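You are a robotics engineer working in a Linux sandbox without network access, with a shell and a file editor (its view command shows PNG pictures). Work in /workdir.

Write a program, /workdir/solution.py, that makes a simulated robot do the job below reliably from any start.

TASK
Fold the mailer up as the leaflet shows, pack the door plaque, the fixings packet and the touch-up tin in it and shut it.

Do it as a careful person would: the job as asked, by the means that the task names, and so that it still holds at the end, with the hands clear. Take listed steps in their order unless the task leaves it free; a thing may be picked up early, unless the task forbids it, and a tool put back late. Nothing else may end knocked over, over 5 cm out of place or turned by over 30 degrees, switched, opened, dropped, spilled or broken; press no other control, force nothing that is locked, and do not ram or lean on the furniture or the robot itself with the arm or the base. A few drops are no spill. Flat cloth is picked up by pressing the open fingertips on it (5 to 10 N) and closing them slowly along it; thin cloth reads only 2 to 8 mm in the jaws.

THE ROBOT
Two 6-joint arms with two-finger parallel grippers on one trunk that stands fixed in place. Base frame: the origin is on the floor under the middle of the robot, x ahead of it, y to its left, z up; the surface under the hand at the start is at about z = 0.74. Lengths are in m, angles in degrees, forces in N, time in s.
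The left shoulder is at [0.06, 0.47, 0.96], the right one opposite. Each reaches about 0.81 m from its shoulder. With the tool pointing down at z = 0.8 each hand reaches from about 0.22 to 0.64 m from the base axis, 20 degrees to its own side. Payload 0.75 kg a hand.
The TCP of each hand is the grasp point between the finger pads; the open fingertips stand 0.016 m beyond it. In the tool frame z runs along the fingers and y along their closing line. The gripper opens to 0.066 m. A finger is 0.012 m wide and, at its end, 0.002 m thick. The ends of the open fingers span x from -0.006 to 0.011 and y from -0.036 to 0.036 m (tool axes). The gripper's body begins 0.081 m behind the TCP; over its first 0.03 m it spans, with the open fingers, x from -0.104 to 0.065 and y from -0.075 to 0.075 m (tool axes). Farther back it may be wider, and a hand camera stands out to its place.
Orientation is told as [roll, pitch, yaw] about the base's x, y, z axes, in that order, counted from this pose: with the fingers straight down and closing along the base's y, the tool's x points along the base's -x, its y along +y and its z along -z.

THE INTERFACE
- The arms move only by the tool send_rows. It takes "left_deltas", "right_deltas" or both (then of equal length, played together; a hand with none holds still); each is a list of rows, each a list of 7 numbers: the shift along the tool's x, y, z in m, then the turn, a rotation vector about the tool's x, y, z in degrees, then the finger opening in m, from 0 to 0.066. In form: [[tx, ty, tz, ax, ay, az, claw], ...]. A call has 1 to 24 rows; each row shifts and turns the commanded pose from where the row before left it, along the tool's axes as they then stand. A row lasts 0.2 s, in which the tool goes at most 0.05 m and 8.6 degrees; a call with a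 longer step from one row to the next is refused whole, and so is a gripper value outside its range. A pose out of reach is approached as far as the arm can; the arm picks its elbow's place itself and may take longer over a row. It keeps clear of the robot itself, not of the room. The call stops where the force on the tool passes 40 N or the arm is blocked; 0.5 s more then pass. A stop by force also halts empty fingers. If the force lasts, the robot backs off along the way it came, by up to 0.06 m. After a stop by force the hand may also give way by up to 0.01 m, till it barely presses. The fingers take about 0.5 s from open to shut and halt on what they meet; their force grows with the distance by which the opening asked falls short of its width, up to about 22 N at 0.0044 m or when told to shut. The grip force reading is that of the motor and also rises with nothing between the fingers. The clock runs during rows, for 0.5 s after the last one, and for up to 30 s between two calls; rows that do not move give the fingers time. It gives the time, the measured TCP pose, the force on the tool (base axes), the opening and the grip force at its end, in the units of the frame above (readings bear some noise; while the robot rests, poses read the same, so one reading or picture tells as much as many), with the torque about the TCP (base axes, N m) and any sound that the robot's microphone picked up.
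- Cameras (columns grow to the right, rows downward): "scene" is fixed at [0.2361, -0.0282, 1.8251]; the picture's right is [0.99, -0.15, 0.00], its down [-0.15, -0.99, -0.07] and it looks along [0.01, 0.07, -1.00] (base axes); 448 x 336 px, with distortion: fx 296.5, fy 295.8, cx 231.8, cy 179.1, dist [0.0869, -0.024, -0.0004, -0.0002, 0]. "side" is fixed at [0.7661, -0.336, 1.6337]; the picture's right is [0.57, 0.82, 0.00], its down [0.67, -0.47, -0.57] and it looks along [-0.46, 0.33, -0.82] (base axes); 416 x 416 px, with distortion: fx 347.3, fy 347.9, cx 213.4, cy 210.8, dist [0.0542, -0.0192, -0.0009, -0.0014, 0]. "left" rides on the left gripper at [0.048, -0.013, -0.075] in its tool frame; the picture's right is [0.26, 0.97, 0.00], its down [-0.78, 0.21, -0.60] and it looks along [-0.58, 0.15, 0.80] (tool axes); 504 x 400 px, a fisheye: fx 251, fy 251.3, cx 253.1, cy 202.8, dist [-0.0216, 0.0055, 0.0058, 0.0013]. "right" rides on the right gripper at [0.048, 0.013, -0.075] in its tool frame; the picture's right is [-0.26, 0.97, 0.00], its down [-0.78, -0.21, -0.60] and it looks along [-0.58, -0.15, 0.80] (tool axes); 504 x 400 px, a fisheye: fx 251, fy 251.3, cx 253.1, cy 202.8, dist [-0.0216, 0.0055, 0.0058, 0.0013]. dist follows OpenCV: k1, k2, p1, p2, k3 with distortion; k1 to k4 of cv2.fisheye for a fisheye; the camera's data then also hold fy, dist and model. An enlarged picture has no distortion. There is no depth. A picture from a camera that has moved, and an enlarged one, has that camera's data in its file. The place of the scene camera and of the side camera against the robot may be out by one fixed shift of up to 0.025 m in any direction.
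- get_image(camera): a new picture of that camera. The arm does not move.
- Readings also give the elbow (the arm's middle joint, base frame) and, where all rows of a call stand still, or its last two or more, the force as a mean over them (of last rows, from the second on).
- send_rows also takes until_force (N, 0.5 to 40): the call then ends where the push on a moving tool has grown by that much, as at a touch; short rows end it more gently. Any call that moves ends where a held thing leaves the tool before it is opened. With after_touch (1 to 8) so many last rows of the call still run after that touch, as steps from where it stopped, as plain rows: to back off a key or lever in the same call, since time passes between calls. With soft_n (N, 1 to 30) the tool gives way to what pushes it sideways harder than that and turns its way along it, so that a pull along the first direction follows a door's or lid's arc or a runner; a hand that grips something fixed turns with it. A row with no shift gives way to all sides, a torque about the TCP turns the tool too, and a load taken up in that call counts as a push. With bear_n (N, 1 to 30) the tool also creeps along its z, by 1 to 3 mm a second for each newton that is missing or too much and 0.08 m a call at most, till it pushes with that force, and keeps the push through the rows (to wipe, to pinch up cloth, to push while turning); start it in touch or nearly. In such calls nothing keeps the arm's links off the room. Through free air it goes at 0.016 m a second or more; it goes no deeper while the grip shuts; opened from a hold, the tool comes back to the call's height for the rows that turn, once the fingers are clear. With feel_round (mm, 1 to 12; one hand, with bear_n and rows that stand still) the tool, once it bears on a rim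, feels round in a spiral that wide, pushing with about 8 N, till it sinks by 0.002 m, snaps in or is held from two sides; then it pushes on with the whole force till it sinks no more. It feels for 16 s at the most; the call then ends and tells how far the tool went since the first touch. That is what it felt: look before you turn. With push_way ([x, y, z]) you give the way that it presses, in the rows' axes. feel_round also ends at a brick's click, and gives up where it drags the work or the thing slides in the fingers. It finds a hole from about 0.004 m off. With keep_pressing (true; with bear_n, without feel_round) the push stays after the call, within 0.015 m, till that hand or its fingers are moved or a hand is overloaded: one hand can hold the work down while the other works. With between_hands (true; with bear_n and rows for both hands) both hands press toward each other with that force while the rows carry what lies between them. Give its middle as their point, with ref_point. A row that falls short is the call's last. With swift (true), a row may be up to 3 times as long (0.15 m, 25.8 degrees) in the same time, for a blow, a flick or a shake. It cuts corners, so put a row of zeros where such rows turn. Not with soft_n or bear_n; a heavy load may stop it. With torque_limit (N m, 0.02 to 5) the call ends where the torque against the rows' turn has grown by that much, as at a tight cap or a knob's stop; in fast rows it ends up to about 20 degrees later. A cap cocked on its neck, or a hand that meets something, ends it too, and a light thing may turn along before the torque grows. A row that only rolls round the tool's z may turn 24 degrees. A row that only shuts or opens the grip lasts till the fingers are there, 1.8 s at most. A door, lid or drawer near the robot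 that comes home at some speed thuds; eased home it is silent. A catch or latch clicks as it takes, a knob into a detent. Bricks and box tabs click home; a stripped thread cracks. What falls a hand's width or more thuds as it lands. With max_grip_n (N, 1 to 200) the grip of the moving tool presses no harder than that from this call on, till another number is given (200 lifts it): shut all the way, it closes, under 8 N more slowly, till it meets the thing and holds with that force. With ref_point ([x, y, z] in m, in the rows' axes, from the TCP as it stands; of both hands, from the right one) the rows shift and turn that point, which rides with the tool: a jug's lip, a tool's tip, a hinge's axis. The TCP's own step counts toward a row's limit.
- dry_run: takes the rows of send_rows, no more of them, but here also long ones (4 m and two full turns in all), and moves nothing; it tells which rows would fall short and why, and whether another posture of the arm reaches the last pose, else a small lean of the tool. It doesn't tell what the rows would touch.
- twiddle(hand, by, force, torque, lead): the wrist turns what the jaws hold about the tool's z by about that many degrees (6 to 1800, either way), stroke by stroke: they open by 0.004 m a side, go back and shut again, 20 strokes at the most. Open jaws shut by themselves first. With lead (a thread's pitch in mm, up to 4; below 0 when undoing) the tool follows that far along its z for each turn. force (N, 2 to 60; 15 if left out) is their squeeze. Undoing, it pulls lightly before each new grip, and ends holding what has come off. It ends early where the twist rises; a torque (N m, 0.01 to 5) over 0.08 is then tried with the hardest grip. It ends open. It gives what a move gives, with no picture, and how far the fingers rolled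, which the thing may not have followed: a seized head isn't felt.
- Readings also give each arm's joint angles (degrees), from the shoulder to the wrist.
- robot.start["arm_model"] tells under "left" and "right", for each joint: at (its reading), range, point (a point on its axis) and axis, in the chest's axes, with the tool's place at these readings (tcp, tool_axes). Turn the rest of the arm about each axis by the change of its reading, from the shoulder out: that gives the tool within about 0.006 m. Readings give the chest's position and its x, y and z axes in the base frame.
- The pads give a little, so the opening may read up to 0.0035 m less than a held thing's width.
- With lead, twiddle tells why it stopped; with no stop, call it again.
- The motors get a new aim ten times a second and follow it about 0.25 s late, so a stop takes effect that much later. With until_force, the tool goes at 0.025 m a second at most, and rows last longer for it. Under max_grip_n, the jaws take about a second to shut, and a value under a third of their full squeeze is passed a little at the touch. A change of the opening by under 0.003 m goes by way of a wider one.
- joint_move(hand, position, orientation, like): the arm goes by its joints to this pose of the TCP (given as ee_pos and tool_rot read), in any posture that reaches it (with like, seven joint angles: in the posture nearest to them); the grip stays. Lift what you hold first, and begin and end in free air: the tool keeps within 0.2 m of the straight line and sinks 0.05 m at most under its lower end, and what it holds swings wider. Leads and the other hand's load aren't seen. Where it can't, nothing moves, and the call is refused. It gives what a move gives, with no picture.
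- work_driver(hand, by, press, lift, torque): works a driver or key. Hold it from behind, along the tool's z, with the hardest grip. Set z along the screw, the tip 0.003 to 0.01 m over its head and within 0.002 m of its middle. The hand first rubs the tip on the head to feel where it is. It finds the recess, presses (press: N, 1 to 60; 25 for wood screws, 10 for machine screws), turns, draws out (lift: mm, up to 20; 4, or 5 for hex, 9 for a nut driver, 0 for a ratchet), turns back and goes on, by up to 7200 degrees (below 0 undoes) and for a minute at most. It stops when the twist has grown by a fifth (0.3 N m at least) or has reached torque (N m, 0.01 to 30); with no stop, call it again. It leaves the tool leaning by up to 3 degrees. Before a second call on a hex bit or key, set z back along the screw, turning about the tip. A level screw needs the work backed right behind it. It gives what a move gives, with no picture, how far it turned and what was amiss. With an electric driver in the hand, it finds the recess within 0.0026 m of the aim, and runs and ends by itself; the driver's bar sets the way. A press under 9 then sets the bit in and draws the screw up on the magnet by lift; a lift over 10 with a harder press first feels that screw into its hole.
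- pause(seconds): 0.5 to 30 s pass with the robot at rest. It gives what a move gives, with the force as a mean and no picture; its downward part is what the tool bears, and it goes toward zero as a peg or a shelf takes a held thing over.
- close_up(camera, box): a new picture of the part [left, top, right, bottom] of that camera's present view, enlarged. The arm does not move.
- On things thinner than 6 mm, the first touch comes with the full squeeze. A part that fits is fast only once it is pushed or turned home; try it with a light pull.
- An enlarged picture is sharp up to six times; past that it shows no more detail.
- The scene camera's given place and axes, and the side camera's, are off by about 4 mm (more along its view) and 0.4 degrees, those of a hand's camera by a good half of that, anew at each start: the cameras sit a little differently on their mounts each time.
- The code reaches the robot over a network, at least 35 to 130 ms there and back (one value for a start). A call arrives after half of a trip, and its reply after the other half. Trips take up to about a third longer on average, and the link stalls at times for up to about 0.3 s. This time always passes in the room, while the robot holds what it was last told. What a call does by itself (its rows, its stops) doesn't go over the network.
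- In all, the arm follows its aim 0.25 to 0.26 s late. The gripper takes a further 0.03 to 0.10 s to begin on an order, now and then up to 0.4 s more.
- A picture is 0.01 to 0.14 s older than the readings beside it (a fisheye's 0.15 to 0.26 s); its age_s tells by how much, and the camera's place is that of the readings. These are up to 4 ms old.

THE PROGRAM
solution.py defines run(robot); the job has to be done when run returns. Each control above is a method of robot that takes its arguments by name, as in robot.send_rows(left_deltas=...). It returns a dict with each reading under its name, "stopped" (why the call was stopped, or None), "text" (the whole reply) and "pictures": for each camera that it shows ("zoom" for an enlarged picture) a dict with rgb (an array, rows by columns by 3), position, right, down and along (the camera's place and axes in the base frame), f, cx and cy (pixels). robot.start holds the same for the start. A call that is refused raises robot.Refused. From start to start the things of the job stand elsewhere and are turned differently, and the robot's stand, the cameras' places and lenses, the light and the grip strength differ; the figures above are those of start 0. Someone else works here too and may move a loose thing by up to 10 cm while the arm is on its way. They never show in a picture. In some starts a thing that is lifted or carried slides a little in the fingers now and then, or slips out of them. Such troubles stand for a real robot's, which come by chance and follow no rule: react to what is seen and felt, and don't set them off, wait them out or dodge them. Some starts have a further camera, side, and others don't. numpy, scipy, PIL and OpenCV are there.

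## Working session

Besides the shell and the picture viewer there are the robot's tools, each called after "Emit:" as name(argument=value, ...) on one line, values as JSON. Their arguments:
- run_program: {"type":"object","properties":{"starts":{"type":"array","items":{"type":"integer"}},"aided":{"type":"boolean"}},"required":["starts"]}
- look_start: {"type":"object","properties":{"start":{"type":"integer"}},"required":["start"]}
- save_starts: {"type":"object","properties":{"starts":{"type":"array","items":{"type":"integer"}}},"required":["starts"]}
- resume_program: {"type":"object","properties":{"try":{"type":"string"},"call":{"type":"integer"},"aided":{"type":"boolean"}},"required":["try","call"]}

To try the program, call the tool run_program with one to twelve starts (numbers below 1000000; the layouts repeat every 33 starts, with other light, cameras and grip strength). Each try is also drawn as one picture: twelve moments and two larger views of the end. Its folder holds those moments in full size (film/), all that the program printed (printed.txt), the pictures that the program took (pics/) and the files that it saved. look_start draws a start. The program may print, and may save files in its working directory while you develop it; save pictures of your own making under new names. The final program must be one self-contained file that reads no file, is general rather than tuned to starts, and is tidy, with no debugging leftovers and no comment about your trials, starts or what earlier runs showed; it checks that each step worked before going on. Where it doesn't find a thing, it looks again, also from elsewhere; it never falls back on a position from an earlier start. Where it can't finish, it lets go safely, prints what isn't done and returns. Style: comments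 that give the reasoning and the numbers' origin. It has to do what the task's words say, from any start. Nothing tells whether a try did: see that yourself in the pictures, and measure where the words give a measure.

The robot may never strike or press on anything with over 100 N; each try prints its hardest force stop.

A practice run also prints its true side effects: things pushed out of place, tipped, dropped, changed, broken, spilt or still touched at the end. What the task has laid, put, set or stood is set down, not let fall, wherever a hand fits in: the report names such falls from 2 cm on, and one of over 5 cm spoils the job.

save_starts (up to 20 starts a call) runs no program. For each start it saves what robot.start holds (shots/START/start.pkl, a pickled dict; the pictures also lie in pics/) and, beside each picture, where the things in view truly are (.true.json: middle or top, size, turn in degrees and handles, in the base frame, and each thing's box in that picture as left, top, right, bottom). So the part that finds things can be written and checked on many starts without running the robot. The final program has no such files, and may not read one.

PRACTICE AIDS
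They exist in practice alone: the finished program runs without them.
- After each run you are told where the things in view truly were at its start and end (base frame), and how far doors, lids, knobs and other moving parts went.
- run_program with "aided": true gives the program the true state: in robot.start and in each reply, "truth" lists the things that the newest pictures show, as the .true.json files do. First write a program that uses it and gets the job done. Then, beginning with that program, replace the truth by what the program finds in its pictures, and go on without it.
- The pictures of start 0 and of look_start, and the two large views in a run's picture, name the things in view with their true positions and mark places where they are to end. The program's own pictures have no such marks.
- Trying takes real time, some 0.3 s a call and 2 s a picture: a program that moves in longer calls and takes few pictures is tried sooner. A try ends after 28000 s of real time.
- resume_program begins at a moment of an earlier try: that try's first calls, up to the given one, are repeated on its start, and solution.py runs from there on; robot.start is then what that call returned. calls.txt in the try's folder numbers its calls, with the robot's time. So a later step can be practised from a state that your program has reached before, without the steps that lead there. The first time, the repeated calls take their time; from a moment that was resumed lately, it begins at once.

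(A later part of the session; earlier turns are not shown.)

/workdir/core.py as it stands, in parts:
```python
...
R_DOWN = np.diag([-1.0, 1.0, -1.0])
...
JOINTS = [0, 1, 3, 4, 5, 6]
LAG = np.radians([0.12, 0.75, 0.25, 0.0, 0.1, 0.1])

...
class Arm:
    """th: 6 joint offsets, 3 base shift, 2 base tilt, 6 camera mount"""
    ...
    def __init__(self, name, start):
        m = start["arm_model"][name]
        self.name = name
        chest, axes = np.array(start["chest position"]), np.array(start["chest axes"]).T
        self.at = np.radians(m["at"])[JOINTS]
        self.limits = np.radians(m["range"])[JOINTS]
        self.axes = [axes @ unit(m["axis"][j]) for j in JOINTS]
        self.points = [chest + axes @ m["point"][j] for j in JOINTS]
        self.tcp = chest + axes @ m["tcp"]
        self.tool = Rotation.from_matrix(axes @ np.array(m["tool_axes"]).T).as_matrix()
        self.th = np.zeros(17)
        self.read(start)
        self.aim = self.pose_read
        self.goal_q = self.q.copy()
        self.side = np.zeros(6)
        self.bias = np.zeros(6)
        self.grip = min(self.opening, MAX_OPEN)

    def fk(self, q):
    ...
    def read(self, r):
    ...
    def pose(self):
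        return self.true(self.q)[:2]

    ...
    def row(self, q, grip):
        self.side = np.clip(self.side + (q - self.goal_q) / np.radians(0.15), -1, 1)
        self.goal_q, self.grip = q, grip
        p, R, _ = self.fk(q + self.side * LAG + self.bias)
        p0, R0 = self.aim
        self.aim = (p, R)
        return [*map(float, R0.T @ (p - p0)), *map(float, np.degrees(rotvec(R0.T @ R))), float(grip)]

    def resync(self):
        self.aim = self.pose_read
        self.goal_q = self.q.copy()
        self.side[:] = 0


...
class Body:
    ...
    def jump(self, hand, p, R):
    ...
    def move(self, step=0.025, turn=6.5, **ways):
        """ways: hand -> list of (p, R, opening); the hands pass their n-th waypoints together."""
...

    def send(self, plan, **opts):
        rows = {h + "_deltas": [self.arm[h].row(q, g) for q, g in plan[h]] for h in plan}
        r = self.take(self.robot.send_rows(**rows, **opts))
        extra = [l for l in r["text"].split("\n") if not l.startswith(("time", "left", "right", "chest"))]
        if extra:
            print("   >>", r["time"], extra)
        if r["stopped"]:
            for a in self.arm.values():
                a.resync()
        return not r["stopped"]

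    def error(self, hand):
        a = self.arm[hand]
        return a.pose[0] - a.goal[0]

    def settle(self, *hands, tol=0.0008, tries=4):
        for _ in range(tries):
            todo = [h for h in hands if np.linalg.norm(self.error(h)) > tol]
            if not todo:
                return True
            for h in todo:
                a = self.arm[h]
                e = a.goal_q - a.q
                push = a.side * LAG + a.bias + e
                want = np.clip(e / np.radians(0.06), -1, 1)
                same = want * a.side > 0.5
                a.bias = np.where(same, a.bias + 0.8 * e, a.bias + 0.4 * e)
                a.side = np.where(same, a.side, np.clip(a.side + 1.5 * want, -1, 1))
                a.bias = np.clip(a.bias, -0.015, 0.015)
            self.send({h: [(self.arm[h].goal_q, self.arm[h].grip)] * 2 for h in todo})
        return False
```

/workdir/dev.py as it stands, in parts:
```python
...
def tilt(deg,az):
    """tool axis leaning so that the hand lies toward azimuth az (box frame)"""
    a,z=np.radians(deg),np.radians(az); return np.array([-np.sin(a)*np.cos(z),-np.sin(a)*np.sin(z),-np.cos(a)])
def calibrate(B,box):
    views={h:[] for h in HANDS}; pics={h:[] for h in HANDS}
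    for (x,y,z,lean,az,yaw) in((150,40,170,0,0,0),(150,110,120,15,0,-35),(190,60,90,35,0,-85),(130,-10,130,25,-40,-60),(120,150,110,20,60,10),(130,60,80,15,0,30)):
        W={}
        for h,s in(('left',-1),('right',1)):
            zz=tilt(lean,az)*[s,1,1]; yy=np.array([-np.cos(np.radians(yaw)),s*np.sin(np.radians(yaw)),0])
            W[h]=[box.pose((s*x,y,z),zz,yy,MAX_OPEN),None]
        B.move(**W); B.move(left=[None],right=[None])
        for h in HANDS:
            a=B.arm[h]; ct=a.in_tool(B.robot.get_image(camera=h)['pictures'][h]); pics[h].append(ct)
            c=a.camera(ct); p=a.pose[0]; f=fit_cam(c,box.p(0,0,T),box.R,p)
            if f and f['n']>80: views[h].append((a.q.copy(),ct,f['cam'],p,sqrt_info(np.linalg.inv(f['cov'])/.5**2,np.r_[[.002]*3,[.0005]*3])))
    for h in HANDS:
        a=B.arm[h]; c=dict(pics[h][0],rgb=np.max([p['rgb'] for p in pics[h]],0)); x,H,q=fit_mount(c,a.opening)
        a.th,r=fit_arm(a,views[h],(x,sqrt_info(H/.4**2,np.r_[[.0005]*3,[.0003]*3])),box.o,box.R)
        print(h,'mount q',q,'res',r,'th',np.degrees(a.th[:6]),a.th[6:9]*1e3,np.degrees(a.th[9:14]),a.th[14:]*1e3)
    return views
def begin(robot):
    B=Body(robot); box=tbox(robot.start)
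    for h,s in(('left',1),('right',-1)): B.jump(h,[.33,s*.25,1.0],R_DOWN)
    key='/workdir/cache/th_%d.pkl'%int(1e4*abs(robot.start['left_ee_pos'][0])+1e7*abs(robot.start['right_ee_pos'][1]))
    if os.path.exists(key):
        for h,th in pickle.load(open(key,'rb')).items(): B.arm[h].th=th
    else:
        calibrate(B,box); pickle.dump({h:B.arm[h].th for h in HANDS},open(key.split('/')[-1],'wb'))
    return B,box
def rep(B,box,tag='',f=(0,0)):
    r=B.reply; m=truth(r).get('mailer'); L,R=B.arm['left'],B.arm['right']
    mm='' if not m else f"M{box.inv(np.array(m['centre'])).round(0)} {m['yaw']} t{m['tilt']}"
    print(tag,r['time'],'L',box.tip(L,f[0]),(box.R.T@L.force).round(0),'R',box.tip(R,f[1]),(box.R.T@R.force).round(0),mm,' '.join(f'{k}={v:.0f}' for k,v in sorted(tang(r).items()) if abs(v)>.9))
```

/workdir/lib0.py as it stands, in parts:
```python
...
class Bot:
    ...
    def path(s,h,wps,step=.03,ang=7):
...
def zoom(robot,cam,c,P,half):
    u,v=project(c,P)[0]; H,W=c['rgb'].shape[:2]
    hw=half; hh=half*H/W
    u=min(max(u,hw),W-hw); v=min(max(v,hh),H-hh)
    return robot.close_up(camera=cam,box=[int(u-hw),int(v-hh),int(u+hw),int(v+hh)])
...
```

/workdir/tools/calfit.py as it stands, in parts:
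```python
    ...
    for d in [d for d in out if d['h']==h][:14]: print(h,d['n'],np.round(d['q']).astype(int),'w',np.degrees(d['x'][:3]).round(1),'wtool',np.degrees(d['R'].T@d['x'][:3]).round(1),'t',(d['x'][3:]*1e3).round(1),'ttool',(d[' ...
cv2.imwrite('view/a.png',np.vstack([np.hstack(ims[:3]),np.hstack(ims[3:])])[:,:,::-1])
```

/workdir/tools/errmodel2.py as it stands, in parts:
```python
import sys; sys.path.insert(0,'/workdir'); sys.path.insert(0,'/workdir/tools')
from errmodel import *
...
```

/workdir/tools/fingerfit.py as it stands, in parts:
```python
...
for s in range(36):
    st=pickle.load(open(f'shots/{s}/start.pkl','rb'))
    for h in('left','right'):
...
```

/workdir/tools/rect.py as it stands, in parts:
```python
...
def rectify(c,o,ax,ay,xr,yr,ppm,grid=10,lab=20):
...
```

Emit:
run_program(starts=[27,17], aided=true)

```text
start 27: the program ran to its end; ended at 54 s after 52 calls; force stops 0; side effects: none; picture: runs/009_start27/film.png
truly, at the start (base frame, m): mailer middle [0.324, -0.002, 0.741], turned -87.0 degrees; door plaque middle [0.3, 0.336, 0.748], turned 127.0 degrees; mailer inside top [0.328, -0.002, 0.743], turned -87.0 degrees; fixings packet middle [0.381, -0.291, 0.748], turned 132.0 degrees; touch-up tin middle [0.486, -0.314, 0.748], turned -162.0 degrees; mailer left back ear middle [0.403, 0.116, 0.741], turned to 0.0 degrees (shut 90.0, open 0.0); mailer left lid wing middle [0.49, 0.112, 0.741], turned to 0.0 degrees (shut 90.0, open 0.0); mailer left outer wall middle [0.317, 0.124, 0.741], turned to -0.0 degrees (shut 90.0, open 0.0); mailer left wall top middle [0.316, 0.16, 0.741], turned to 0.0 degrees (shut 90.0, open 0.0); mailer back wall middle [0.41, 0.002, 0.741], turned to -0.0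 degrees (shut 90.0, open 0.0); mailer left inner wall middle [0.314, 0.195, 0.741], turned to 0.0 degrees (shut 90.0, open 0.0); mailer lid middle [0.495, 0.006, 0.741], turned to -0.0 degrees (shut 90.0, open 0.0); mailer left front ear middle [0.233, 0.107, 0.741], turned to -0.0 degrees (shut 90.0, open 0.0); mailer tuck flap middle [0.576, 0.011, 0.741], turned to -0.0 degrees (shut 90.0, open 0.0); mailer front wall middle [0.238, -0.006, 0.741], turned to 0.0 degrees (shut 90.0, open 0.0); mailer right back ear middle [0.414, -0.111, 0.741], turned to 0.0 degrees (shut 90.0, open 0.0)
truly, at the end (base frame, m): mailer middle [0.324, -0.002, 0.741], turned -87.0 degrees; door plaque middle [0.3, 0.336, 0.748], turned 127.0 degrees; mailer inside top [0.328, -0.002, 0.743], turned -87.0 degrees; fixings packet middle [0.381, -0.291, 0.748], turned 132.0 degrees; touch-up tin middle [0.486, -0.314, 0.748], turned -162.0 degrees; mailer left back ear middle [0.403, 0.116, 0.741], turned to 0.0 degrees (shut 90.0, open 0.0); mailer left lid wing middle [0.49, 0.112, 0.741], turned to 0.0 degrees (shut 90.0, open 0.0); mailer left outer wall middle [0.317, 0.124, 0.741], turned to -0.0 degrees (shut 90.0, open 0.0); mailer left wall top middle [0.316, 0.16, 0.741], turned to 0.0 degrees (shut 90.0, open 0.0); mailer back wall middle [0.41, 0.002, 0.741], turned to -0.0 degrees (shut 90.0, open 0.0); mailer right lid wing middle [0.5, -0.099, 0.741], turned to 0.0 degrees (shut 90.0, open 0.0); mailer left inner wall middle [0.314, 0.195, 0.741], turned to 0.0 degrees (shut 90.0, open 0.0); mailer lid middle [0.495, 0.006, 0.741], turned to -0.0 degrees (shut 90.0, open 0.0); mailer right back ear middle [0.414, -0.111, 0.741], turned to 0.0 degrees (shut 90.0, open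 0.0); mailer left front ear middle [0.233, 0.107, 0.741], turned to -0.0 degrees (shut 90.0, open 0.0); mailer tuck flap middle [0.576, 0.011, 0.741], turned to -0.0 degrees (shut 90.0, open 0.0)
truly, parts that move: mailer left back ear turns from 90 (shut) to 0 (open) degrees: 0 at the start, 0 to 0 on the way, 0 at the end; mailer left lid wing turns from 90 (shut) to 0 (open) degrees: 0 at the start, 0 to 0 on the way, 0 at the end; mailer left outer wall turns from 90 (shut) to 0 (open) degrees: -0 at the start, -0 to -0 on the way, -0 at the end; mailer left wall top turns from 90 (shut) to 0 (open) degrees: 0 at the start, 0 to 0 on the way, 0 at the end; mailer back wall turns from 90 (shut) to 0 (open) degrees: -0 at the start, -0 to -0 on the way, -0 at the end; mailer left inner wall turns from 90 (shut) to 0 (open) degrees: 0 at the start, 0 to 0 on the way, 0 at the end; mailer lid turns from 90 (shut) to 0 (open) degrees: -0 at the start, -0 to -0 on the way, -0 at the end; mailer left front ear turns from 90 (shut) to 0 (open) degrees: -0 at the start, -0 to -0 on the way, -0 at the end
after jump [  0.7  -2.1 -11.2] [ 11.3 -10.1   1.5] time: 1.5
left_ee_pos: [0.3307, 0.2479, 0.9888]
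left_tool_rot: [1.1, 1.4, 0.0]
l None
then [  0.6  -1.8 -11.3] [10.7 -9.8  2.1]
wall 59.96806788444519

start 17: the program ran to its end; ended at 55 s after 52 calls; force stops 0; side effects: none; picture: runs/009_start17/film.png
truly, at the start (base frame, m): mailer middle [0.341, -0.031, 0.741], turned -83.0 degrees; door plaque middle [0.524, 0.259, 0.748], turned 60.0 degrees; mailer inside top [0.345, -0.031, 0.743], turned -83.0 degrees; fixings packet middle [0.558, -0.198, 0.748], turned -167.0 degrees; touch-up tin middle [0.342, -0.34, 0.748], turned -84.0 degrees; mailer right inner wall middle [0.366, -0.227, 0.741], turned to 0.0 degrees (shut 90.0, open 0.0); mailer right wall top middle [0.362, -0.192, 0.741], turned to 0.0 degrees (shut 90.0, open 0.0); mailer right outer wall middle [0.357, -0.156, 0.741], turned to -0.0 degrees (shut 90.0, open 0.0); mailer right front ear middle [0.271, -0.155, 0.741], turned to -0.0 degrees (shut 90.0, open 0.0); mailer right back ear middle [0.44, -0.133, 0.741], turned to 0.0 degrees (shut 90.0, open 0.0); mailer left front ear middle [0.242, 0.071, 0.741], turned to -0.0 degrees (shut 90.0, open 0.0); mailer left outer wall middle [0.325, 0.094, 0.741], turned to -0.0 degrees (shut 90.0, open 0.0); mailer left wall top middle [0.32, 0.129, 0.741], turned to 0.0 degrees (shut 90.0, open 0.0); mailer left inner wall middle [0.316, 0.164, 0.741], turned to 0.0 degrees (shut 90.0, open 0.0); mailer right lid wing middle [0.525, -0.114, 0.741], turned to 0.0 degrees (shut 90.0, open 0.0); mailer front wall middle [0.255, -0.042, 0.741], turned to 0.0 degrees (shut 90.0, open 0.0)
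truly, at the end (base frame, m): mailer middle [0.341, -0.031, 0.741], turned -83.0 degrees; door plaque middle [0.524, 0.259, 0.748], turned 60.0 degrees; mailer inside top [0.345, -0.031, 0.743], turned -83.0 degrees; fixings packet middle [0.558, -0.198, 0.748], turned -167.0 degrees; touch-up tin middle [0.342, -0.34, 0.748], turned -84.0 degrees; mailer left back ear middle [0.411, 0.093, 0.741], turned to 0.0 degrees (shut 90.0, open 0.0); mailer left lid wing middle [0.497, 0.096, 0.741], turned to 0.0 degrees (shut 90.0, open 0.0); mailer left outer wall middle [0.325, 0.094, 0.741], turned to -0.0 degrees (shut 90.0, open 0.0); mailer back wall middle [0.427, -0.02, 0.741], turned to -0.0 degrees (shut 90.0, open 0.0); mailer right lid wing middle [0.525, -0.114, 0.741], turned to 0.0 degrees (shut 90.0, open 0.0); mailer left wall top middle [0.32, 0.129, 0.741], turned to 0.0 degrees (shut 90.0, open 0.0); mailer lid middle [0.511, -0.009, 0.741], turned to -0.0 degrees (shut 90.0, open 0.0); mailer left inner wall middle [0.316, 0.164, 0.741], turned to 0.0 degrees (shut 90.0, open 0.0); mailer right back ear middle [0.44, -0.133, 0.741], turned to 0.0 degrees (shut 90.0, open 0.0); mailer left front ear middle [0.242, 0.071, 0.741], turned to -0.0 degrees (shut 90.0, open 0.0); mailer tuck flap middle [0.592, 0.001, 0.741], turned to -0.0 degrees (shut 90.0, open 0.0)
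truly, parts that move: mailer right inner wall turns from 90 (shut) to 0 (open) degrees: 0 at the start, 0 to 0 on the way, 0 at the end; mailer right wall top turns from 90 (shut) to 0 (open) degrees: 0 at the start, 0 to 0 on the way, 0 at the end; mailer right outer wall turns from 90 (shut) to 0 (open) degrees: -0 at the start, -0 to -0 on the way, -0 at the end; mailer right front ear turns from 90 (shut) to 0 (open) degrees: -0 at the start, -0 to -0 on the way, -0 at the end; mailer right back ear turns from 90 (shut) to 0 (open) degrees: 0 at the start, 0 to 0 on the way, 0 at the end; mailer left front ear turns from 90 (shut) to 0 (open) degrees: -0 at the start, -0 to -0 on the way, -0 at the end; mailer left outer wall turns from 90 (shut) to 0 (open) degrees: -0 at the start, -0 to -0 on the way, -0 at the end; mailer left wall top turns from 90 (shut) to 0 (open) degrees: 0 at the start, 0 to 0 on the way, 0 at the end
after jump [  0.3  -1.4 -10.3] [ 10.2 -10.    2.3] time: 1.6
left_ee_pos: [0.3303, 0.2486, 0.9897]
left_tool_rot: [1.1, 1.4, 0.0]
l None
then [  0.1  -0.7 -11. ] [10.1 -9.5  4.3]
wall 60.27141356468201
```

```bash
cd /workdir; python3 -c "import matplotlib; print(matplotlib.__version__)"; cat > /tmp/a.py <<'E'
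import pickle,numpy as np,glob
np.set_printoptions(precision=2,suppress=True,linewidth=200)
for f in sorted(glob.glob('runs/009*/lag.pkl')):
    am,log=pickle.load(open(f,'rb'))
    for h in('left','right'):
        G=np.degrees([l[h][0] for l in log]);Q=np.degrees([l[h][1] for l in log]); E=(G-Q)[1:]; dG=np.diff(G,axis=0); dQ=np.diff(Q,axis=0)
        print(f,h)
        for j in range(6):
            o=''
            for nm,m in(('big+',dQ[:,j]>3),('sm+',(dQ[:,j]>.3)&(dQ[:,j]<=3)),('sm-',(dQ[:,j]<-.3)&(dQ[:,j]>=-3)),('big-',dQ[:,j]<-3)):
                o+=f' {nm} {np.median(E[m,j]):5.2f}±{E[m,j].std():.2f}({m.sum()})' if m.any() else ''
            still=np.abs(dG).max(1)<1e-3
            print('  j',j,o,' creep',np.median(np.abs(dQ[still,j])).round(2))
E
python3 /tmp/a.py
```

```text
runs/009_start17/lag.pkl left
  j 0  big+  0.04±0.02(3) sm+  0.13±0.05(10) sm- -0.29±0.11(11) big- -0.27±0.16(5)  creep 0.01
  j 1  big+ -0.18±0.24(4) sm+ -0.12±0.20(4) sm- -2.85±0.30(5) big- -1.87±0.04(2)  creep 0.03
  j 2  big+  0.04±0.26(4) sm+  0.12±0.36(12) sm- -1.02±0.20(6) big- -0.97±0.33(8)  creep 0.05
  j 3  big+  0.59±0.08(5) sm+  0.31±0.08(3) sm- -0.18±0.17(3) big- -0.10±0.15(3)  creep 0.02
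  j 4  big+  0.25±0.26(5) sm+  0.27±0.16(8) sm- -0.31±0.28(11) big- -0.13±0.38(4)  creep 0.03
  j 5  big+  0.00±0.17(3) sm+  0.04±0.20(8) sm- -0.37±0.18(12) big- -0.49±0.22(6)  creep 0.02
runs/009_start17/lag.pkl right
  j 0  big+  0.15±0.15(4) sm+  0.16±0.05(3) sm- -0.13±0.11(11) big- -0.13±0.07(3)  creep 0.01
  j 1  big+  0.29±0.39(7) sm+  0.23±0.16(7) sm- -2.21±0.00(1) big- -1.84±0.26(4)  creep 0.03
  j 2  big+  0.64±0.46(6) sm+  0.64±0.17(4) sm- -0.39±0.43(13) big- -0.13±0.61(11)  creep 0.07
  j 3  big+  0.41±0.19(5) sm+  0.46±0.00(1) sm- -0.13±0.04(3) big- -0.14±0.04(4)  creep 0.02
  j 4  big+ -0.04±0.45(8) sm+  0.16±0.21(11) sm- -0.46±0.35(4) big- -0.34±0.22(5)  creep 0.04
  j 5  big+  0.08±0.11(4) sm+  0.10±0.16(8) sm- -0.29±0.17(10) big- -0.38±0.29(5)  creep 0.02
runs/009_start27/lag.pkl left
  j 0  big+  0.02±0.09(3) sm+  0.04±0.11(10) sm- -0.32±0.10(12) big- -0.33±0.16(5)  creep 0.01
  j 1  big+  0.00±0.12(4) sm+ -0.03±0.10(4) sm- -2.44±0.17(5) big- -1.86±0.07(2)  creep 0.02
  j 2  big+ -0.07±0.13(4) sm+ -0.03±0.18(9) sm- -1.06±0.12(7) big- -1.06±0.27(7)  creep 0.03
  j 3  big+  0.43±0.16(5) sm+  0.19±0.09(3) sm- -0.15±0.09(3) big- -0.05±0.08(3)  creep 0.0
  j 4  big+  0.40±0.16(4) sm+  0.47±0.12(10) sm- -0.10±0.16(9) big- -0.22±0.06(5)  creep 0.03
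  j 5  big+  0.07±0.19(3) sm+  0.12±0.17(8) sm- -0.37±0.15(12) big- -0.38±0.26(6)  creep 0.01
runs/009_start27/lag.pkl right
  j 0  big+  0.20±0.01(4) sm+  0.08±0.12(2) sm- -0.14±0.09(12) big- -0.10±0.05(2)  creep 0.01
  j 1  big+  0.21±0.19(6) sm+ -0.00±0.32(5) sm- -1.76±0.30(2) big- -1.84±0.25(4)  creep 0.03
  j 2  big+  0.72±0.11(5) sm+  0.80±0.21(5) sm- -0.17±0.43(12) big- -0.06±0.36(9)  creep 0.1
  j 3  big+  0.56±0.16(5) sm+  0.44±0.20(3) sm- -0.03±0.17(5) big- -0.20±0.03(4)  creep 0.02
  j 4  big+ -0.17±0.25(6) sm+ -0.08±0.19(11) sm- -0.52±0.19(6) big- -0.32±0.23(5)  creep 0.08
  j 5  big+  0.23±0.24(4) sm+  0.07±0.21(8) sm- -0.22±0.29(10) big- -0.48±0.20(5)  creep 0.01Traceback (most recent call last):
  File "<string>", line 1, in <module>
    import matplotlib; print(matplotlib.__version__)
    ^^^^^^^^^^^^^^^^^
ModuleNotFoundError: No module named 'matplotlib'
```

```bash
cd /workdir; cat > /tmp/a.py <<'E'
import sys; sys.path.insert(0,'/workdir')
from core import *
import pickle,glob
np.set_printoptions(precision=2,suppress=True,linewidth=200)
for f in sorted(glob.glob('runs/009*/lag.pkl')):
    am,log=pickle.load(open(f,'rb')); st=pickle.load(open(f'shots/{f.split("start")[1].split("/")[0]}/start.pkl','rb'))
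    for h in('left','right'):
        a=Arm(h,st); E=[];TA=[];TB=[];RR=[];Q=[]
        for l in log:
            g,q,F,Tq=l[h]; p,R,J=a.fk(q); E.append(np.degrees(g-q)); TA.append(J[3:].T@F); TB.append(J[:3].T@Tq); RR.append(np.hypot(*(p-a.points[1])[:2])); Q.append(q)
        E,TA,TB,RR,Q=map(np.array,(E,TA,TB,RR,Q)); print(f,h); dQ=np.degrees(np.diff(Q,axis=0,prepend=Q[:1]))
        for j in range(6):
            X=np.c_[TA[:,j],TB[:,j],RR-.45,np.ones(len(E))]; c=np.linalg.lstsq(X,E[:,j],rcond=None)[0]
            tau=TA[:,j]+TB[:,j]
            print('  j',j,'coef',c,'res %.2f of %.2f'%((X@c-E[:,j]).std(),E[:,j].std()),'tau+ %.2f±%.2f tau- %.2f±%.2f'%(tau[dQ[:,j]>.5].mean(),tau[dQ[:,j]>.5].std(),tau[dQ[:,j]<-.5].mean(),tau[dQ[:,j]<-.5].std()))
        if '27' in f and h=='right':
            for i in range(25): print(i%5,'dq',dQ[i,:3],'E',E[i,:3],'tau',(TA+TB)[i,:3],'r %.2f'%RR[i])
E
python3 /tmp/a.py
```

```text
runs/009_start17/lag.pkl left
  j 0 coef [-0.25 -0.02  0.56 -0.11] res 0.17 of 0.23 tau+ -0.21±0.44 tau- 0.32±0.32
  j 1 coef [  0.13   0.74 -10.48  -1.24] res 0.81 of 1.00 tau+ 1.03±0.48 tau- 0.06±0.60
  j 2 coef [-0.1   0.05  0.78 -0.47] res 0.29 of 0.53 tau+ -4.17±0.83 tau- 4.16±0.77
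  j 3 coef [-0.2  -2.41 -0.25  0.09] res 0.17 of 0.23 tau+ -0.13±0.19 tau- -0.05±0.18
  j 4 coef [ 0.01 -0.73 -0.82  0.03] res 0.24 of 0.34 tau+ 1.25±1.65 tau- -1.11±2.11
  j 5 coef [-132.19    2.5     1.52   -0.17] res 0.27 of 0.30 tau+ 0.02±0.02 tau- -0.01±0.03
runs/009_start17/lag.pkl right
  j 0 coef [-0.06 -0.41  0.35 -0.01] res 0.16 of 0.16 tau+ 0.02±0.88 tau- 0.45±0.94
  j 1 coef [-0.14 -2.35  2.48 -0.9 ] res 0.75 of 0.88 tau+ 2.22±0.93 tau- 0.02±0.38
  j 2 coef [-0.09  0.31  6.82 -0.23] res 0.43 of 0.67 tau+ -4.75±0.62 tau- 5.16±1.16
  j 3 coef [ 0.1  -2.25  1.12 -0.02] res 0.11 of 0.22 tau+ 0.11±0.34 tau- -0.14±0.25
  j 4 coef [-0.01 -0.89 -3.95  0.09] res 0.28 of 0.42 tau+ 3.45±1.57 tau- -2.42±2.19
  j 5 coef [76.45  0.44 -0.41 -0.07] res 0.28 of 0.28 tau+ 0.01±0.02 tau- -0.01±0.05
runs/009_start27/lag.pkl left
  j 0 coef [-0.17 -0.02  0.71 -0.1 ] res 0.17 of 0.21 tau+ -0.31±0.59 tau- 0.40±0.45
  j 1 coef [-0.03  0.06 -8.33 -1.28] res 0.87 of 1.00 tau+ 1.10±0.57 tau- 0.26±0.41
  j 2 coef [-0.11  0.07 -0.85 -0.54] res 0.17 of 0.50 tau+ -4.34±0.52 tau- 4.41±0.99
  j 3 coef [ 0.03 -1.2  -0.47  0.06] res 0.17 of 0.19 tau+ -0.10±0.25 tau- -0.15±0.17
  j 4 coef [ 0.01 -0.75 -0.19  0.12] res 0.14 of 0.32 tau+ 1.38±1.80 tau- -1.00±1.78
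  j 5 coef [-59.93  -1.11   0.6   -0.14] res 0.28 of 0.31 tau+ 0.01±0.04 tau- -0.01±0.04
runs/009_start27/lag.pkl right
  j 0 coef [-0.02  0.15  0.63 -0.05] res 0.16 of 0.16 tau+ -0.13±0.53 tau- 0.53±0.88
  j 1 coef [-0.1  -0.86  4.98 -0.87] res 0.80 of 0.85 tau+ 2.34±0.70 tau- -0.02±0.45
  j 2 coef [-0.1  -0.03  5.11 -0.04] res 0.27 of 0.49 tau+ -4.35±0.88 tau- 4.94±1.19
  j 3 coef [ 0.07 -1.98 -0.93  0.3 ] res 0.18 of 0.26 tau+ -0.00±0.28 tau- -0.06±0.20
  j 4 coef [-0.01 -0.71 -2.01 -0.13] res 0.18 of 0.28 tau+ 2.67±1.70 tau- -1.18±2.58
  j 5 coef [42.49 -0.92  1.83 -0.37] res 0.31 of 0.33 tau+ 0.00±0.03 tau- -0.03±0.05
0 dq [0. 0. 0.] E [-0.11  0.46 -0.2 ] tau [1.95 1.   4.96] r 0.54
1 dq [ 1.26  5.89 -6.99] E [-0.04  0.42 -0.35] tau [0.64 2.2  5.58] r 0.56
2 dq [0.05 0.07 0.52] E [ 0.02 -0.36  0.8 ] tau [-0.5  -2.26 -2.92] r 0.56
3 dq [ 0.01 -0.03  0.14] E [-0.15 -0.18  0.57] tau [-0.29 -1.43 -0.99] r 0.56
4 dq [ 0.01  0.03 -0.01] E [-0.16 -0.2   0.58] tau [-0.42 -1.06 -0.62] r 0.56
0 dq [  8.23 -19.36  39.94] E [ 0.17 -1.63  0.59] tau [-0.91  0.46 -3.92] r 0.44
1 dq [-2.84 -0.13 -0.41] E [-0.18  0.12 -0.44] tau [0.5  1.31 3.81] r 0.44
2 dq [ 0.14 -0.   -0.18] E [ 0.22 -0.87 -0.47] tau [-0.21  3.07  2.8 ] r 0.44
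3 dq [-0.26  0.   -0.21] E [-0.   -0.53 -0.34] tau [0.48 2.07 3.19] r 0.44
4 dq [-0.02  0.01 -0.07] E [ 0.02 -0.54 -0.27] tau [0.77 2.42 2.95] r 0.44
0 dq [  4.53  19.73 -41.71] E [0.2  0.2  0.03] tau [-0.09  1.24  5.05] r 0.54
1 dq [0.21 0.12 2.13] E [ 0.21 -2.26  0.94] tau [-0.84 -0.55 -5.3 ] r 0.53
2 dq [ 0.53 -0.07 -1.98] E [ 0.21 -1.39 -0.32] tau [0.22 3.2  2.96] r 0.53
3 dq [ 0.    0.01 -0.9 ] E [ 0.19 -1.42 -0.16] tau [-0.11  2.68  2.68] r 0.53
4 dq [ 0.    0.03 -0.15] E [ 0.19 -1.45 -0.01] tau [-0.27  3.51  3.29] r 0.53
0 dq [-7.01 -5.83 14.95] E [-0.16 -2.01  0.9 ] tau [-0.58 -0.29 -4.96] r 0.53
1 dq [-1.73 -0.2  -3.44] E [-0.26 -1.37 -0.4 ] tau [0.25 3.58 2.93] r 0.53
2 dq [-0.58 -2.03  1.81] E [-0.26 -2.06  0.76] tau [-0.57  0.32 -4.61] r 0.53
3 dq [ 0.05 -0.13 -0.14] E [-0.21 -1.6  -0.39] tau [0.47 4.31 3.2 ] r 0.53
4 dq [-0.03 -0.02 -0.21] E [-0.18 -1.57 -0.19] tau [0.5  3.4  2.61] r 0.53
0 dq [ 13.56  10.45 -20.9 ] E [0.21 0.01 0.26] tau [0.05 2.1  5.66] r 0.55
1 dq [-0.92  4.38 -5.18] E [-0.03  0.2   0.1 ] tau [-0.02  3.4   6.57] r 0.57
2 dq [-0.44  2.13 -4.37] E [-0.07  0.47 -0.42] tau [0.16 3.49 6.67] r 0.57
3 dq [ 0.1   0.19 -0.35] E [0.19 0.06 0.68] tau [-0.25 -1.09  0.15] r 0.57
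4 dq [ 0.01 -0.1   0.24] E [0.18 0.17 0.44] tau [-0.11 -2.13 -1.07] r 0.57
```

```bash
cd /workdir; python3 - <<'E'
s=open('core.py').read()
s=s.replace("LAG = np.radians([0.12, 0.75, 0.25, 0.0, 0.1, 0.1])","LAG = np.radians([[-0.15, -1.85, -0.3, -0.1, -0.3, -0.3], [0.15, 0.25, 0.65, 0.3, 0.1, 0.1]])")
s=s.replace("        self.bias = np.zeros(6)\n","        self.lag = LAG.copy()\n")
s=s.replace("""        p, R, _ = self.fk(q + self.side * LAG + self.bias)
""","""        lag = self.lag[0] + (self.lag[1] - self.lag[0]) * (self.side + 1) / 2
        lag[1] *= np.hypot(*(self.aim[0] - self.points[1])[:2]) / 0.5
        p, R, _ = self.fk(q + lag)
""")
s=s.replace("""    def resync(self):""","""    def learn(self, joints, gain):
        for j in np.flatnonzero(joints & (np.abs(self.side) > 0.99)):
            k = int(self.side[j] > 0)
            self.lag[k, j] += gain * np.clip(self.goal_q[j] - self.q[j], -0.015, 0.015)
        self.lag = np.clip(self.lag, LAG - 0.025, LAG + 0.025)
        self.lag[1] = np.maximum(self.lag[1], self.lag[0] + 0.4 * (LAG[1] - LAG[0]))

    def resync(self):""")
s=s.replace("def send(self, plan, **opts):","def send(self, plan, free=False, **opts):\n        before = {h: self.arm[h].q for h in plan}")
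s=s.replace("""                a.resync()
""","""                a.resync()
        elif free:
            for h in plan:
                a = self.arm[h]
                last = plan[h][-1][0] - (plan[h][-2][0] if len(plan[h]) > 1 else before[h])
                a.learn((np.abs(a.q - before[h]) > np.radians(0.3)) & (np.abs(last) > np.radians(0.1)), 0.4)
""")
i=s.index("                e = a.goal_q - a.q\n                push"); j=s.index("            self.send({h: [(self.arm[h].goal_q")
s=s[:i]+"""                e = a.goal_q - a.q
                off = np.abs(e) > np.radians([0.05, 0.05, 0.08, 0.15, 0.12, 0.3])
                a.learn(off & (e * a.side > 0), 0.9)
                a.side = np.where(off, np.sign(e), a.side)
"""+s[j:]
open('core.py','w').write(s)
s=open('dev.py').read()
s=s.replace("    for h,s in(('left',1),('right',-1)): B.jump(h,[.33,s*.25,1.0],R_DOWN)\n","    B.move(free=True,step=.04,**{h:[(np.array([.33,s*.25,1.0]),R_DOWN,None)] for h,s in(('left',1),('right',-1))})\n")
s=s.replace("B.move(**W); B.move(left=[None],right=[None])","B.move(free=True,**W)")
open('dev.py','w').write(s)
E
cat > solution.py <<'E'
import sys; sys.path.insert(0,'/workdir')
from dev import *
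def run(robot):
    B,box=begin(robot); sd=robot.start['pictures']['side']
    dn=[0,0,-1]; yl=[-1,0,0]; g=.045; z=tilt(30,180); f=(1,0)
    # left hand lifts the left inner wall, right hand holds the floor
    L=lambda x,h:[box.pose((-x,0,h),z,yl,g,1)]; R=lambda h:[box.pose((40,0,h),dn,yl)]
    B.move(left=L(240,100),right=R(100),free=True); robot.get_image(camera='scene'); robot.get_image(camera='side')
    B.move(left=L(236,30),right=R(30),free=True); rep(B,box,'',f)
    B.move(left=L(234,10),right=R(10),step=.01,free=True); rep(B,box,'',f); B.settle('left','right'); rep(B,box,'settled',f)
    B.move(left=L(232,0),right=R(-5),step=.005); rep(B,box,'down',f)
    for x,h in((229,0),(226,0),(223,0),(222,2),(222,4),(222,6),(221,10),(220,15),(217,25),(210,40),(195,60),(175,75)):
        B.move(left=L(x,h),step=.003); rep(B,box,(x,h),f)
        if h in(10,75): robot.get_image(camera='left'); zoom(robot,'side',sd,box.p(-190,0,30),45)
    B.move(left=L(260,80)); rep(B,box,'off',f)
    robot.get_image(camera='scene')
E
```

```text
(no output)
```

Emit:
run_program(starts=[27], aided=true)

```text
start 27: the program ran to its end; ended at 29 s after 29 calls; force stops 0; side effects: mailer is still touched; picture: runs/010_start27/film.png
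truly, at the start (base frame, m): mailer middle [0.324, -0.002, 0.741], turned -87.0 degrees; door plaque middle [0.3, 0.336, 0.748], turned 127.0 degrees; mailer inside top [0.328, -0.002, 0.743], turned -87.0 degrees; fixings packet middle [0.381, -0.291, 0.748], turned 132.0 degrees; touch-up tin middle [0.486, -0.314, 0.748], turned -162.0 degrees; mailer left back ear middle [0.403, 0.116, 0.741], turned to 0.0 degrees (shut 90.0, open 0.0); mailer left lid wing middle [0.49, 0.112, 0.741], turned to 0.0 degrees (shut 90.0, open 0.0); mailer left outer wall middle [0.317, 0.124, 0.741], turned to -0.0 degrees (shut 90.0, open 0.0); mailer left wall top middle [0.316, 0.16, 0.741], turned to 0.0 degrees (shut 90.0, open 0.0); mailer back wall middle [0.41, 0.002, 0.741], turned to -0.0 degrees (shut 90.0, open 0.0); mailer left inner wall middle [0.314, 0.195, 0.741], turned to 0.0 degrees (shut 90.0, open 0.0); mailer lid middle [0.495, 0.006, 0.741], turned to -0.0 degrees (shut 90.0, open 0.0); mailer left front ear middle [0.233, 0.107, 0.741], turned to -0.0 degrees (shut 90.0, open 0.0); mailer tuck flap middle [0.576, 0.011, 0.741], turned to -0.0 degrees (shut 90.0, open 0.0); mailer front wall middle [0.238, -0.006, 0.741], turned to 0.0 degrees (shut 90.0, open 0.0); mailer right back ear middle [0.414, -0.111, 0.741], turned to 0.0 degrees (shut 90.0, open 0.0)
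truly, at the end (base frame, m): mailer middle [0.326, 0.0, 0.741], turned -88.0 degrees; door plaque middle [0.3, 0.336, 0.748], turned 127.0 degrees; mailer inside top [0.33, 0.0, 0.743], turned -88.0 degrees; fixings packet middle [0.381, -0.291, 0.748], turned 132.0 degrees; touch-up tin middle [0.486, -0.314, 0.748], turned -162.0 degrees; mailer right outer wall middle [0.331, -0.126, 0.741], turned to 0.0 degrees (shut 90.0, open 0.0); mailer back wall middle [0.412, 0.004, 0.741], turned to 0.0 degrees (shut 90.0, open 0.0); mailer front wall middle [0.24, -0.004, 0.742], turned to 0.1 degrees (shut 90.0, open 0.0); mailer left inner wall middle [0.317, 0.196, 0.75], turned to 16.4 degrees (shut 90.0, open 0.0); mailer right back ear middle [0.416, -0.11, 0.742], turned to 0.0 degrees (shut 90.0, open 0.0); mailer right front ear middle [0.246, -0.118, 0.742], turned to 0.0 degrees (shut 90.0, open 0.0); mailer right wall top middle [0.333, -0.162, 0.742], turned to -0.0 degrees (shut 90.0, open 0.0); mailer left wall top middle [0.319, 0.162, 0.742], turned to -1.3 degrees (shut 90.0, open 0.0); mailer right inner wall middle [0.334, -0.197, 0.742], turned to -0.0 degrees (shut 90.0, open 0.0); mailer left outer wall middle [0.32, 0.126, 0.742], turned to 0.1 degrees (shut 90.0, open 0.0); mailer lid middle [0.497, 0.007, 0.742], turned to 0.0 degrees (shut 90.0, open 0.0)
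truly, parts that move: mailer left back ear turns from 90 (shut) to 0 (open) degrees: 0 at the start, 0 to 0 on the way, 0 at the end; mailer left lid wing turns from 90 (shut) to 0 (open) degrees: 0 at the start, 0 to 0 on the way, 0 at the end; mailer left outer wall turns from 90 (shut) to 0 (open) degrees: -0 at the start, -0.1 to 1.8 on the way, 0.1 at the end; mailer left wall top turns from 90 (shut) to 0 (open) degrees: 0 at the start, -1.3 to 12.9 on the way, -1.3 at the end; mailer back wall turns from 90 (shut) to 0 (open) degrees: -0 at the start, -0 to -0 on the way, 0 at the end; mailer left inner wall turns from 90 (shut) to 0 (open) degrees: 0 at the start, 0 to 26.2 on the way, 16.4 at the end; mailer lid turns from 90 (shut) to 0 (open) degrees: -0 at the start, -0 to -0 on the way, 0 at the end; mailer left front ear turns from 90 (shut) to 0 (open) degrees: -0 at the start, -0 to -0 on the way, -0 at the end
 5.7 L [-235.    -0.2   33.5] [-1.  2.  6.] R [39.5  1.1 29.8] [-3.  2.  4.] M[0. 0. 1.] -87.0 t0 
 6.9 L [-233.6   -1.3   11. ] [-6. -7.  6.] R [40.9 -0.4  9.3] [-3.  2.  5.] M[0. 0. 1.] -87.0 t0 
settled 10.9 L [-234.     1.2   10. ] [-3. -6.  4.] R [40.8 -1.5  8.3] [-11.   7.  -8.] M[0. 0. 1.] -87.0 t0 
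down 12.1 L [-231.7   -0.3    0.9] [-6. -7.  7.] R [39.7 -1.4  3.9] [ 14. -10.  18.] M[-1.  0.  1.] -87.0 t0 
(229, 0) 13.0 L [-229.3   -0.1    0.5] [-9. -9.  7.] R [38.9 -0.8  3.7] [ 6. -4. 18.] M[-2.  1.  1.] -87.0 t0 
(226, 0) 13.7 L [-229.1   -0.     0.6] [-17. -11.  15.] R [38.8 -0.6  3.7] [ 6. -4. 18.] M[-2.  1.  1.] -87.0 t0 
(223, 0) 14.5 L [-229.2   -0.1    0.3] [-25. -17.  22.] R [38.7 -0.5  3.7] [ 6. -5. 17.] M[-2.  1.  1.] -87.0 t0 
(222, 2) 15.3 L [-228.4    0.7    0.8] [-15.   0.  -2.] R [38.7 -0.4  3.7] [ 8. -4. 19.] M[-2.  1.  1.] -87.0 t0 
(222, 4) 16.1 L [-228.5    1.3    0.8] [-10.   3.  -9.] R [38.8 -0.3  3.7] [ 7. -4. 18.] M[-2.  1.  1.] -87.0 t0 
(222, 6) 16.9 L [-228.6    1.4    3.9] [ -9.  -1. -10.] R [38.8 -0.3  3.8] [ 7. -4. 19.] M[-2.  1.  1.] -87.0 t0 outerL=1
(221, 10) 17.9 L [-228.4    1.7    6.6] [-10.   1. -10.] R [38.8 -0.1  3.8] [ 7. -4. 17.] M[-2.  2.  1.] -87.0 t0 outerL=2 topL=1
(220, 15) 19.1 L [-227.3    1.7   12.2] [-12.  -1.  -9.] R [39.   0.   3.8] [ 8. -5. 18.] M[-2.  2.  1.] -87.0 t0 innerL=5 topL=5
(217, 25) 20.5 L [-224.7    2.    22.5] [-14.  -3.  -6.] R [39.   0.   3.7] [ 7. -4. 18.] M[-2.  2.  1.] -88.0 t0 innerL=10 topL=9
(210, 40) 22.3 L [-214.6    2.2   41.6] [-12.  -4.  -4.] R [39.   0.1  3.7] [ 6. -5. 17.] M[-2.  2.  1.] -88.0 t0 innerL=26 topL=13
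(195, 60) 24.7 L [-194.     0.8   61.5] [ -1.  -2. -10.] R [38.9  0.   3.8] [ 6. -4. 17.] M[-2.  2.  1.] -88.0 t0 innerL=16 topL=-1
(175, 75) 27.1 L [-174.6    1.    76.6] [-1. -2. -9.] R [38.7  0.1  3.8] [ 6. -5. 17.] M[-2.  2.  1.] -88.0 t0 innerL=16 topL=-1
off 28.8 L [-258.2    0.4   81.3] [ 7.  9. -8.] R [38.6  0.1  3.8] [ 6. -3. 17.] M[-2.  2.  1.] -88.0 t0 innerL=16 topL=-1
```

```bash
cd /workdir; cat > /tmp/a.py <<'E'
import sys; sys.path.insert(0,'/workdir/tools')
from rect import *
import pickle
rows=[]
for ss in([4,5,1,22],[10,11,2,20]):
  ims=[]
  for s in ss:
    st=pickle.load(open(f'shots/{s}/start.pkl','rb')); col=[]
    for cam in('scene','side'):
        c=st['pictures'][cam]
        im=rectify(c,np.array([0,0,.743]),np.array([0,-1,0]),np.array([1,0,0]),(-450,450),(50,850),.5,grid=50,lab=100)
        cv2.putText(im,f"{s} {c['position'].round(2)}",(100,390),0,.45,(255,255,0)); col.append(im)
    ims.append(np.vstack(col))
  rows.append(np.hstack(ims))
cv2.imwrite('view/a.png',np.vstack(rows)[:,:,::-1])
E
python3 /tmp/a.py
```

```text
(no output)
```

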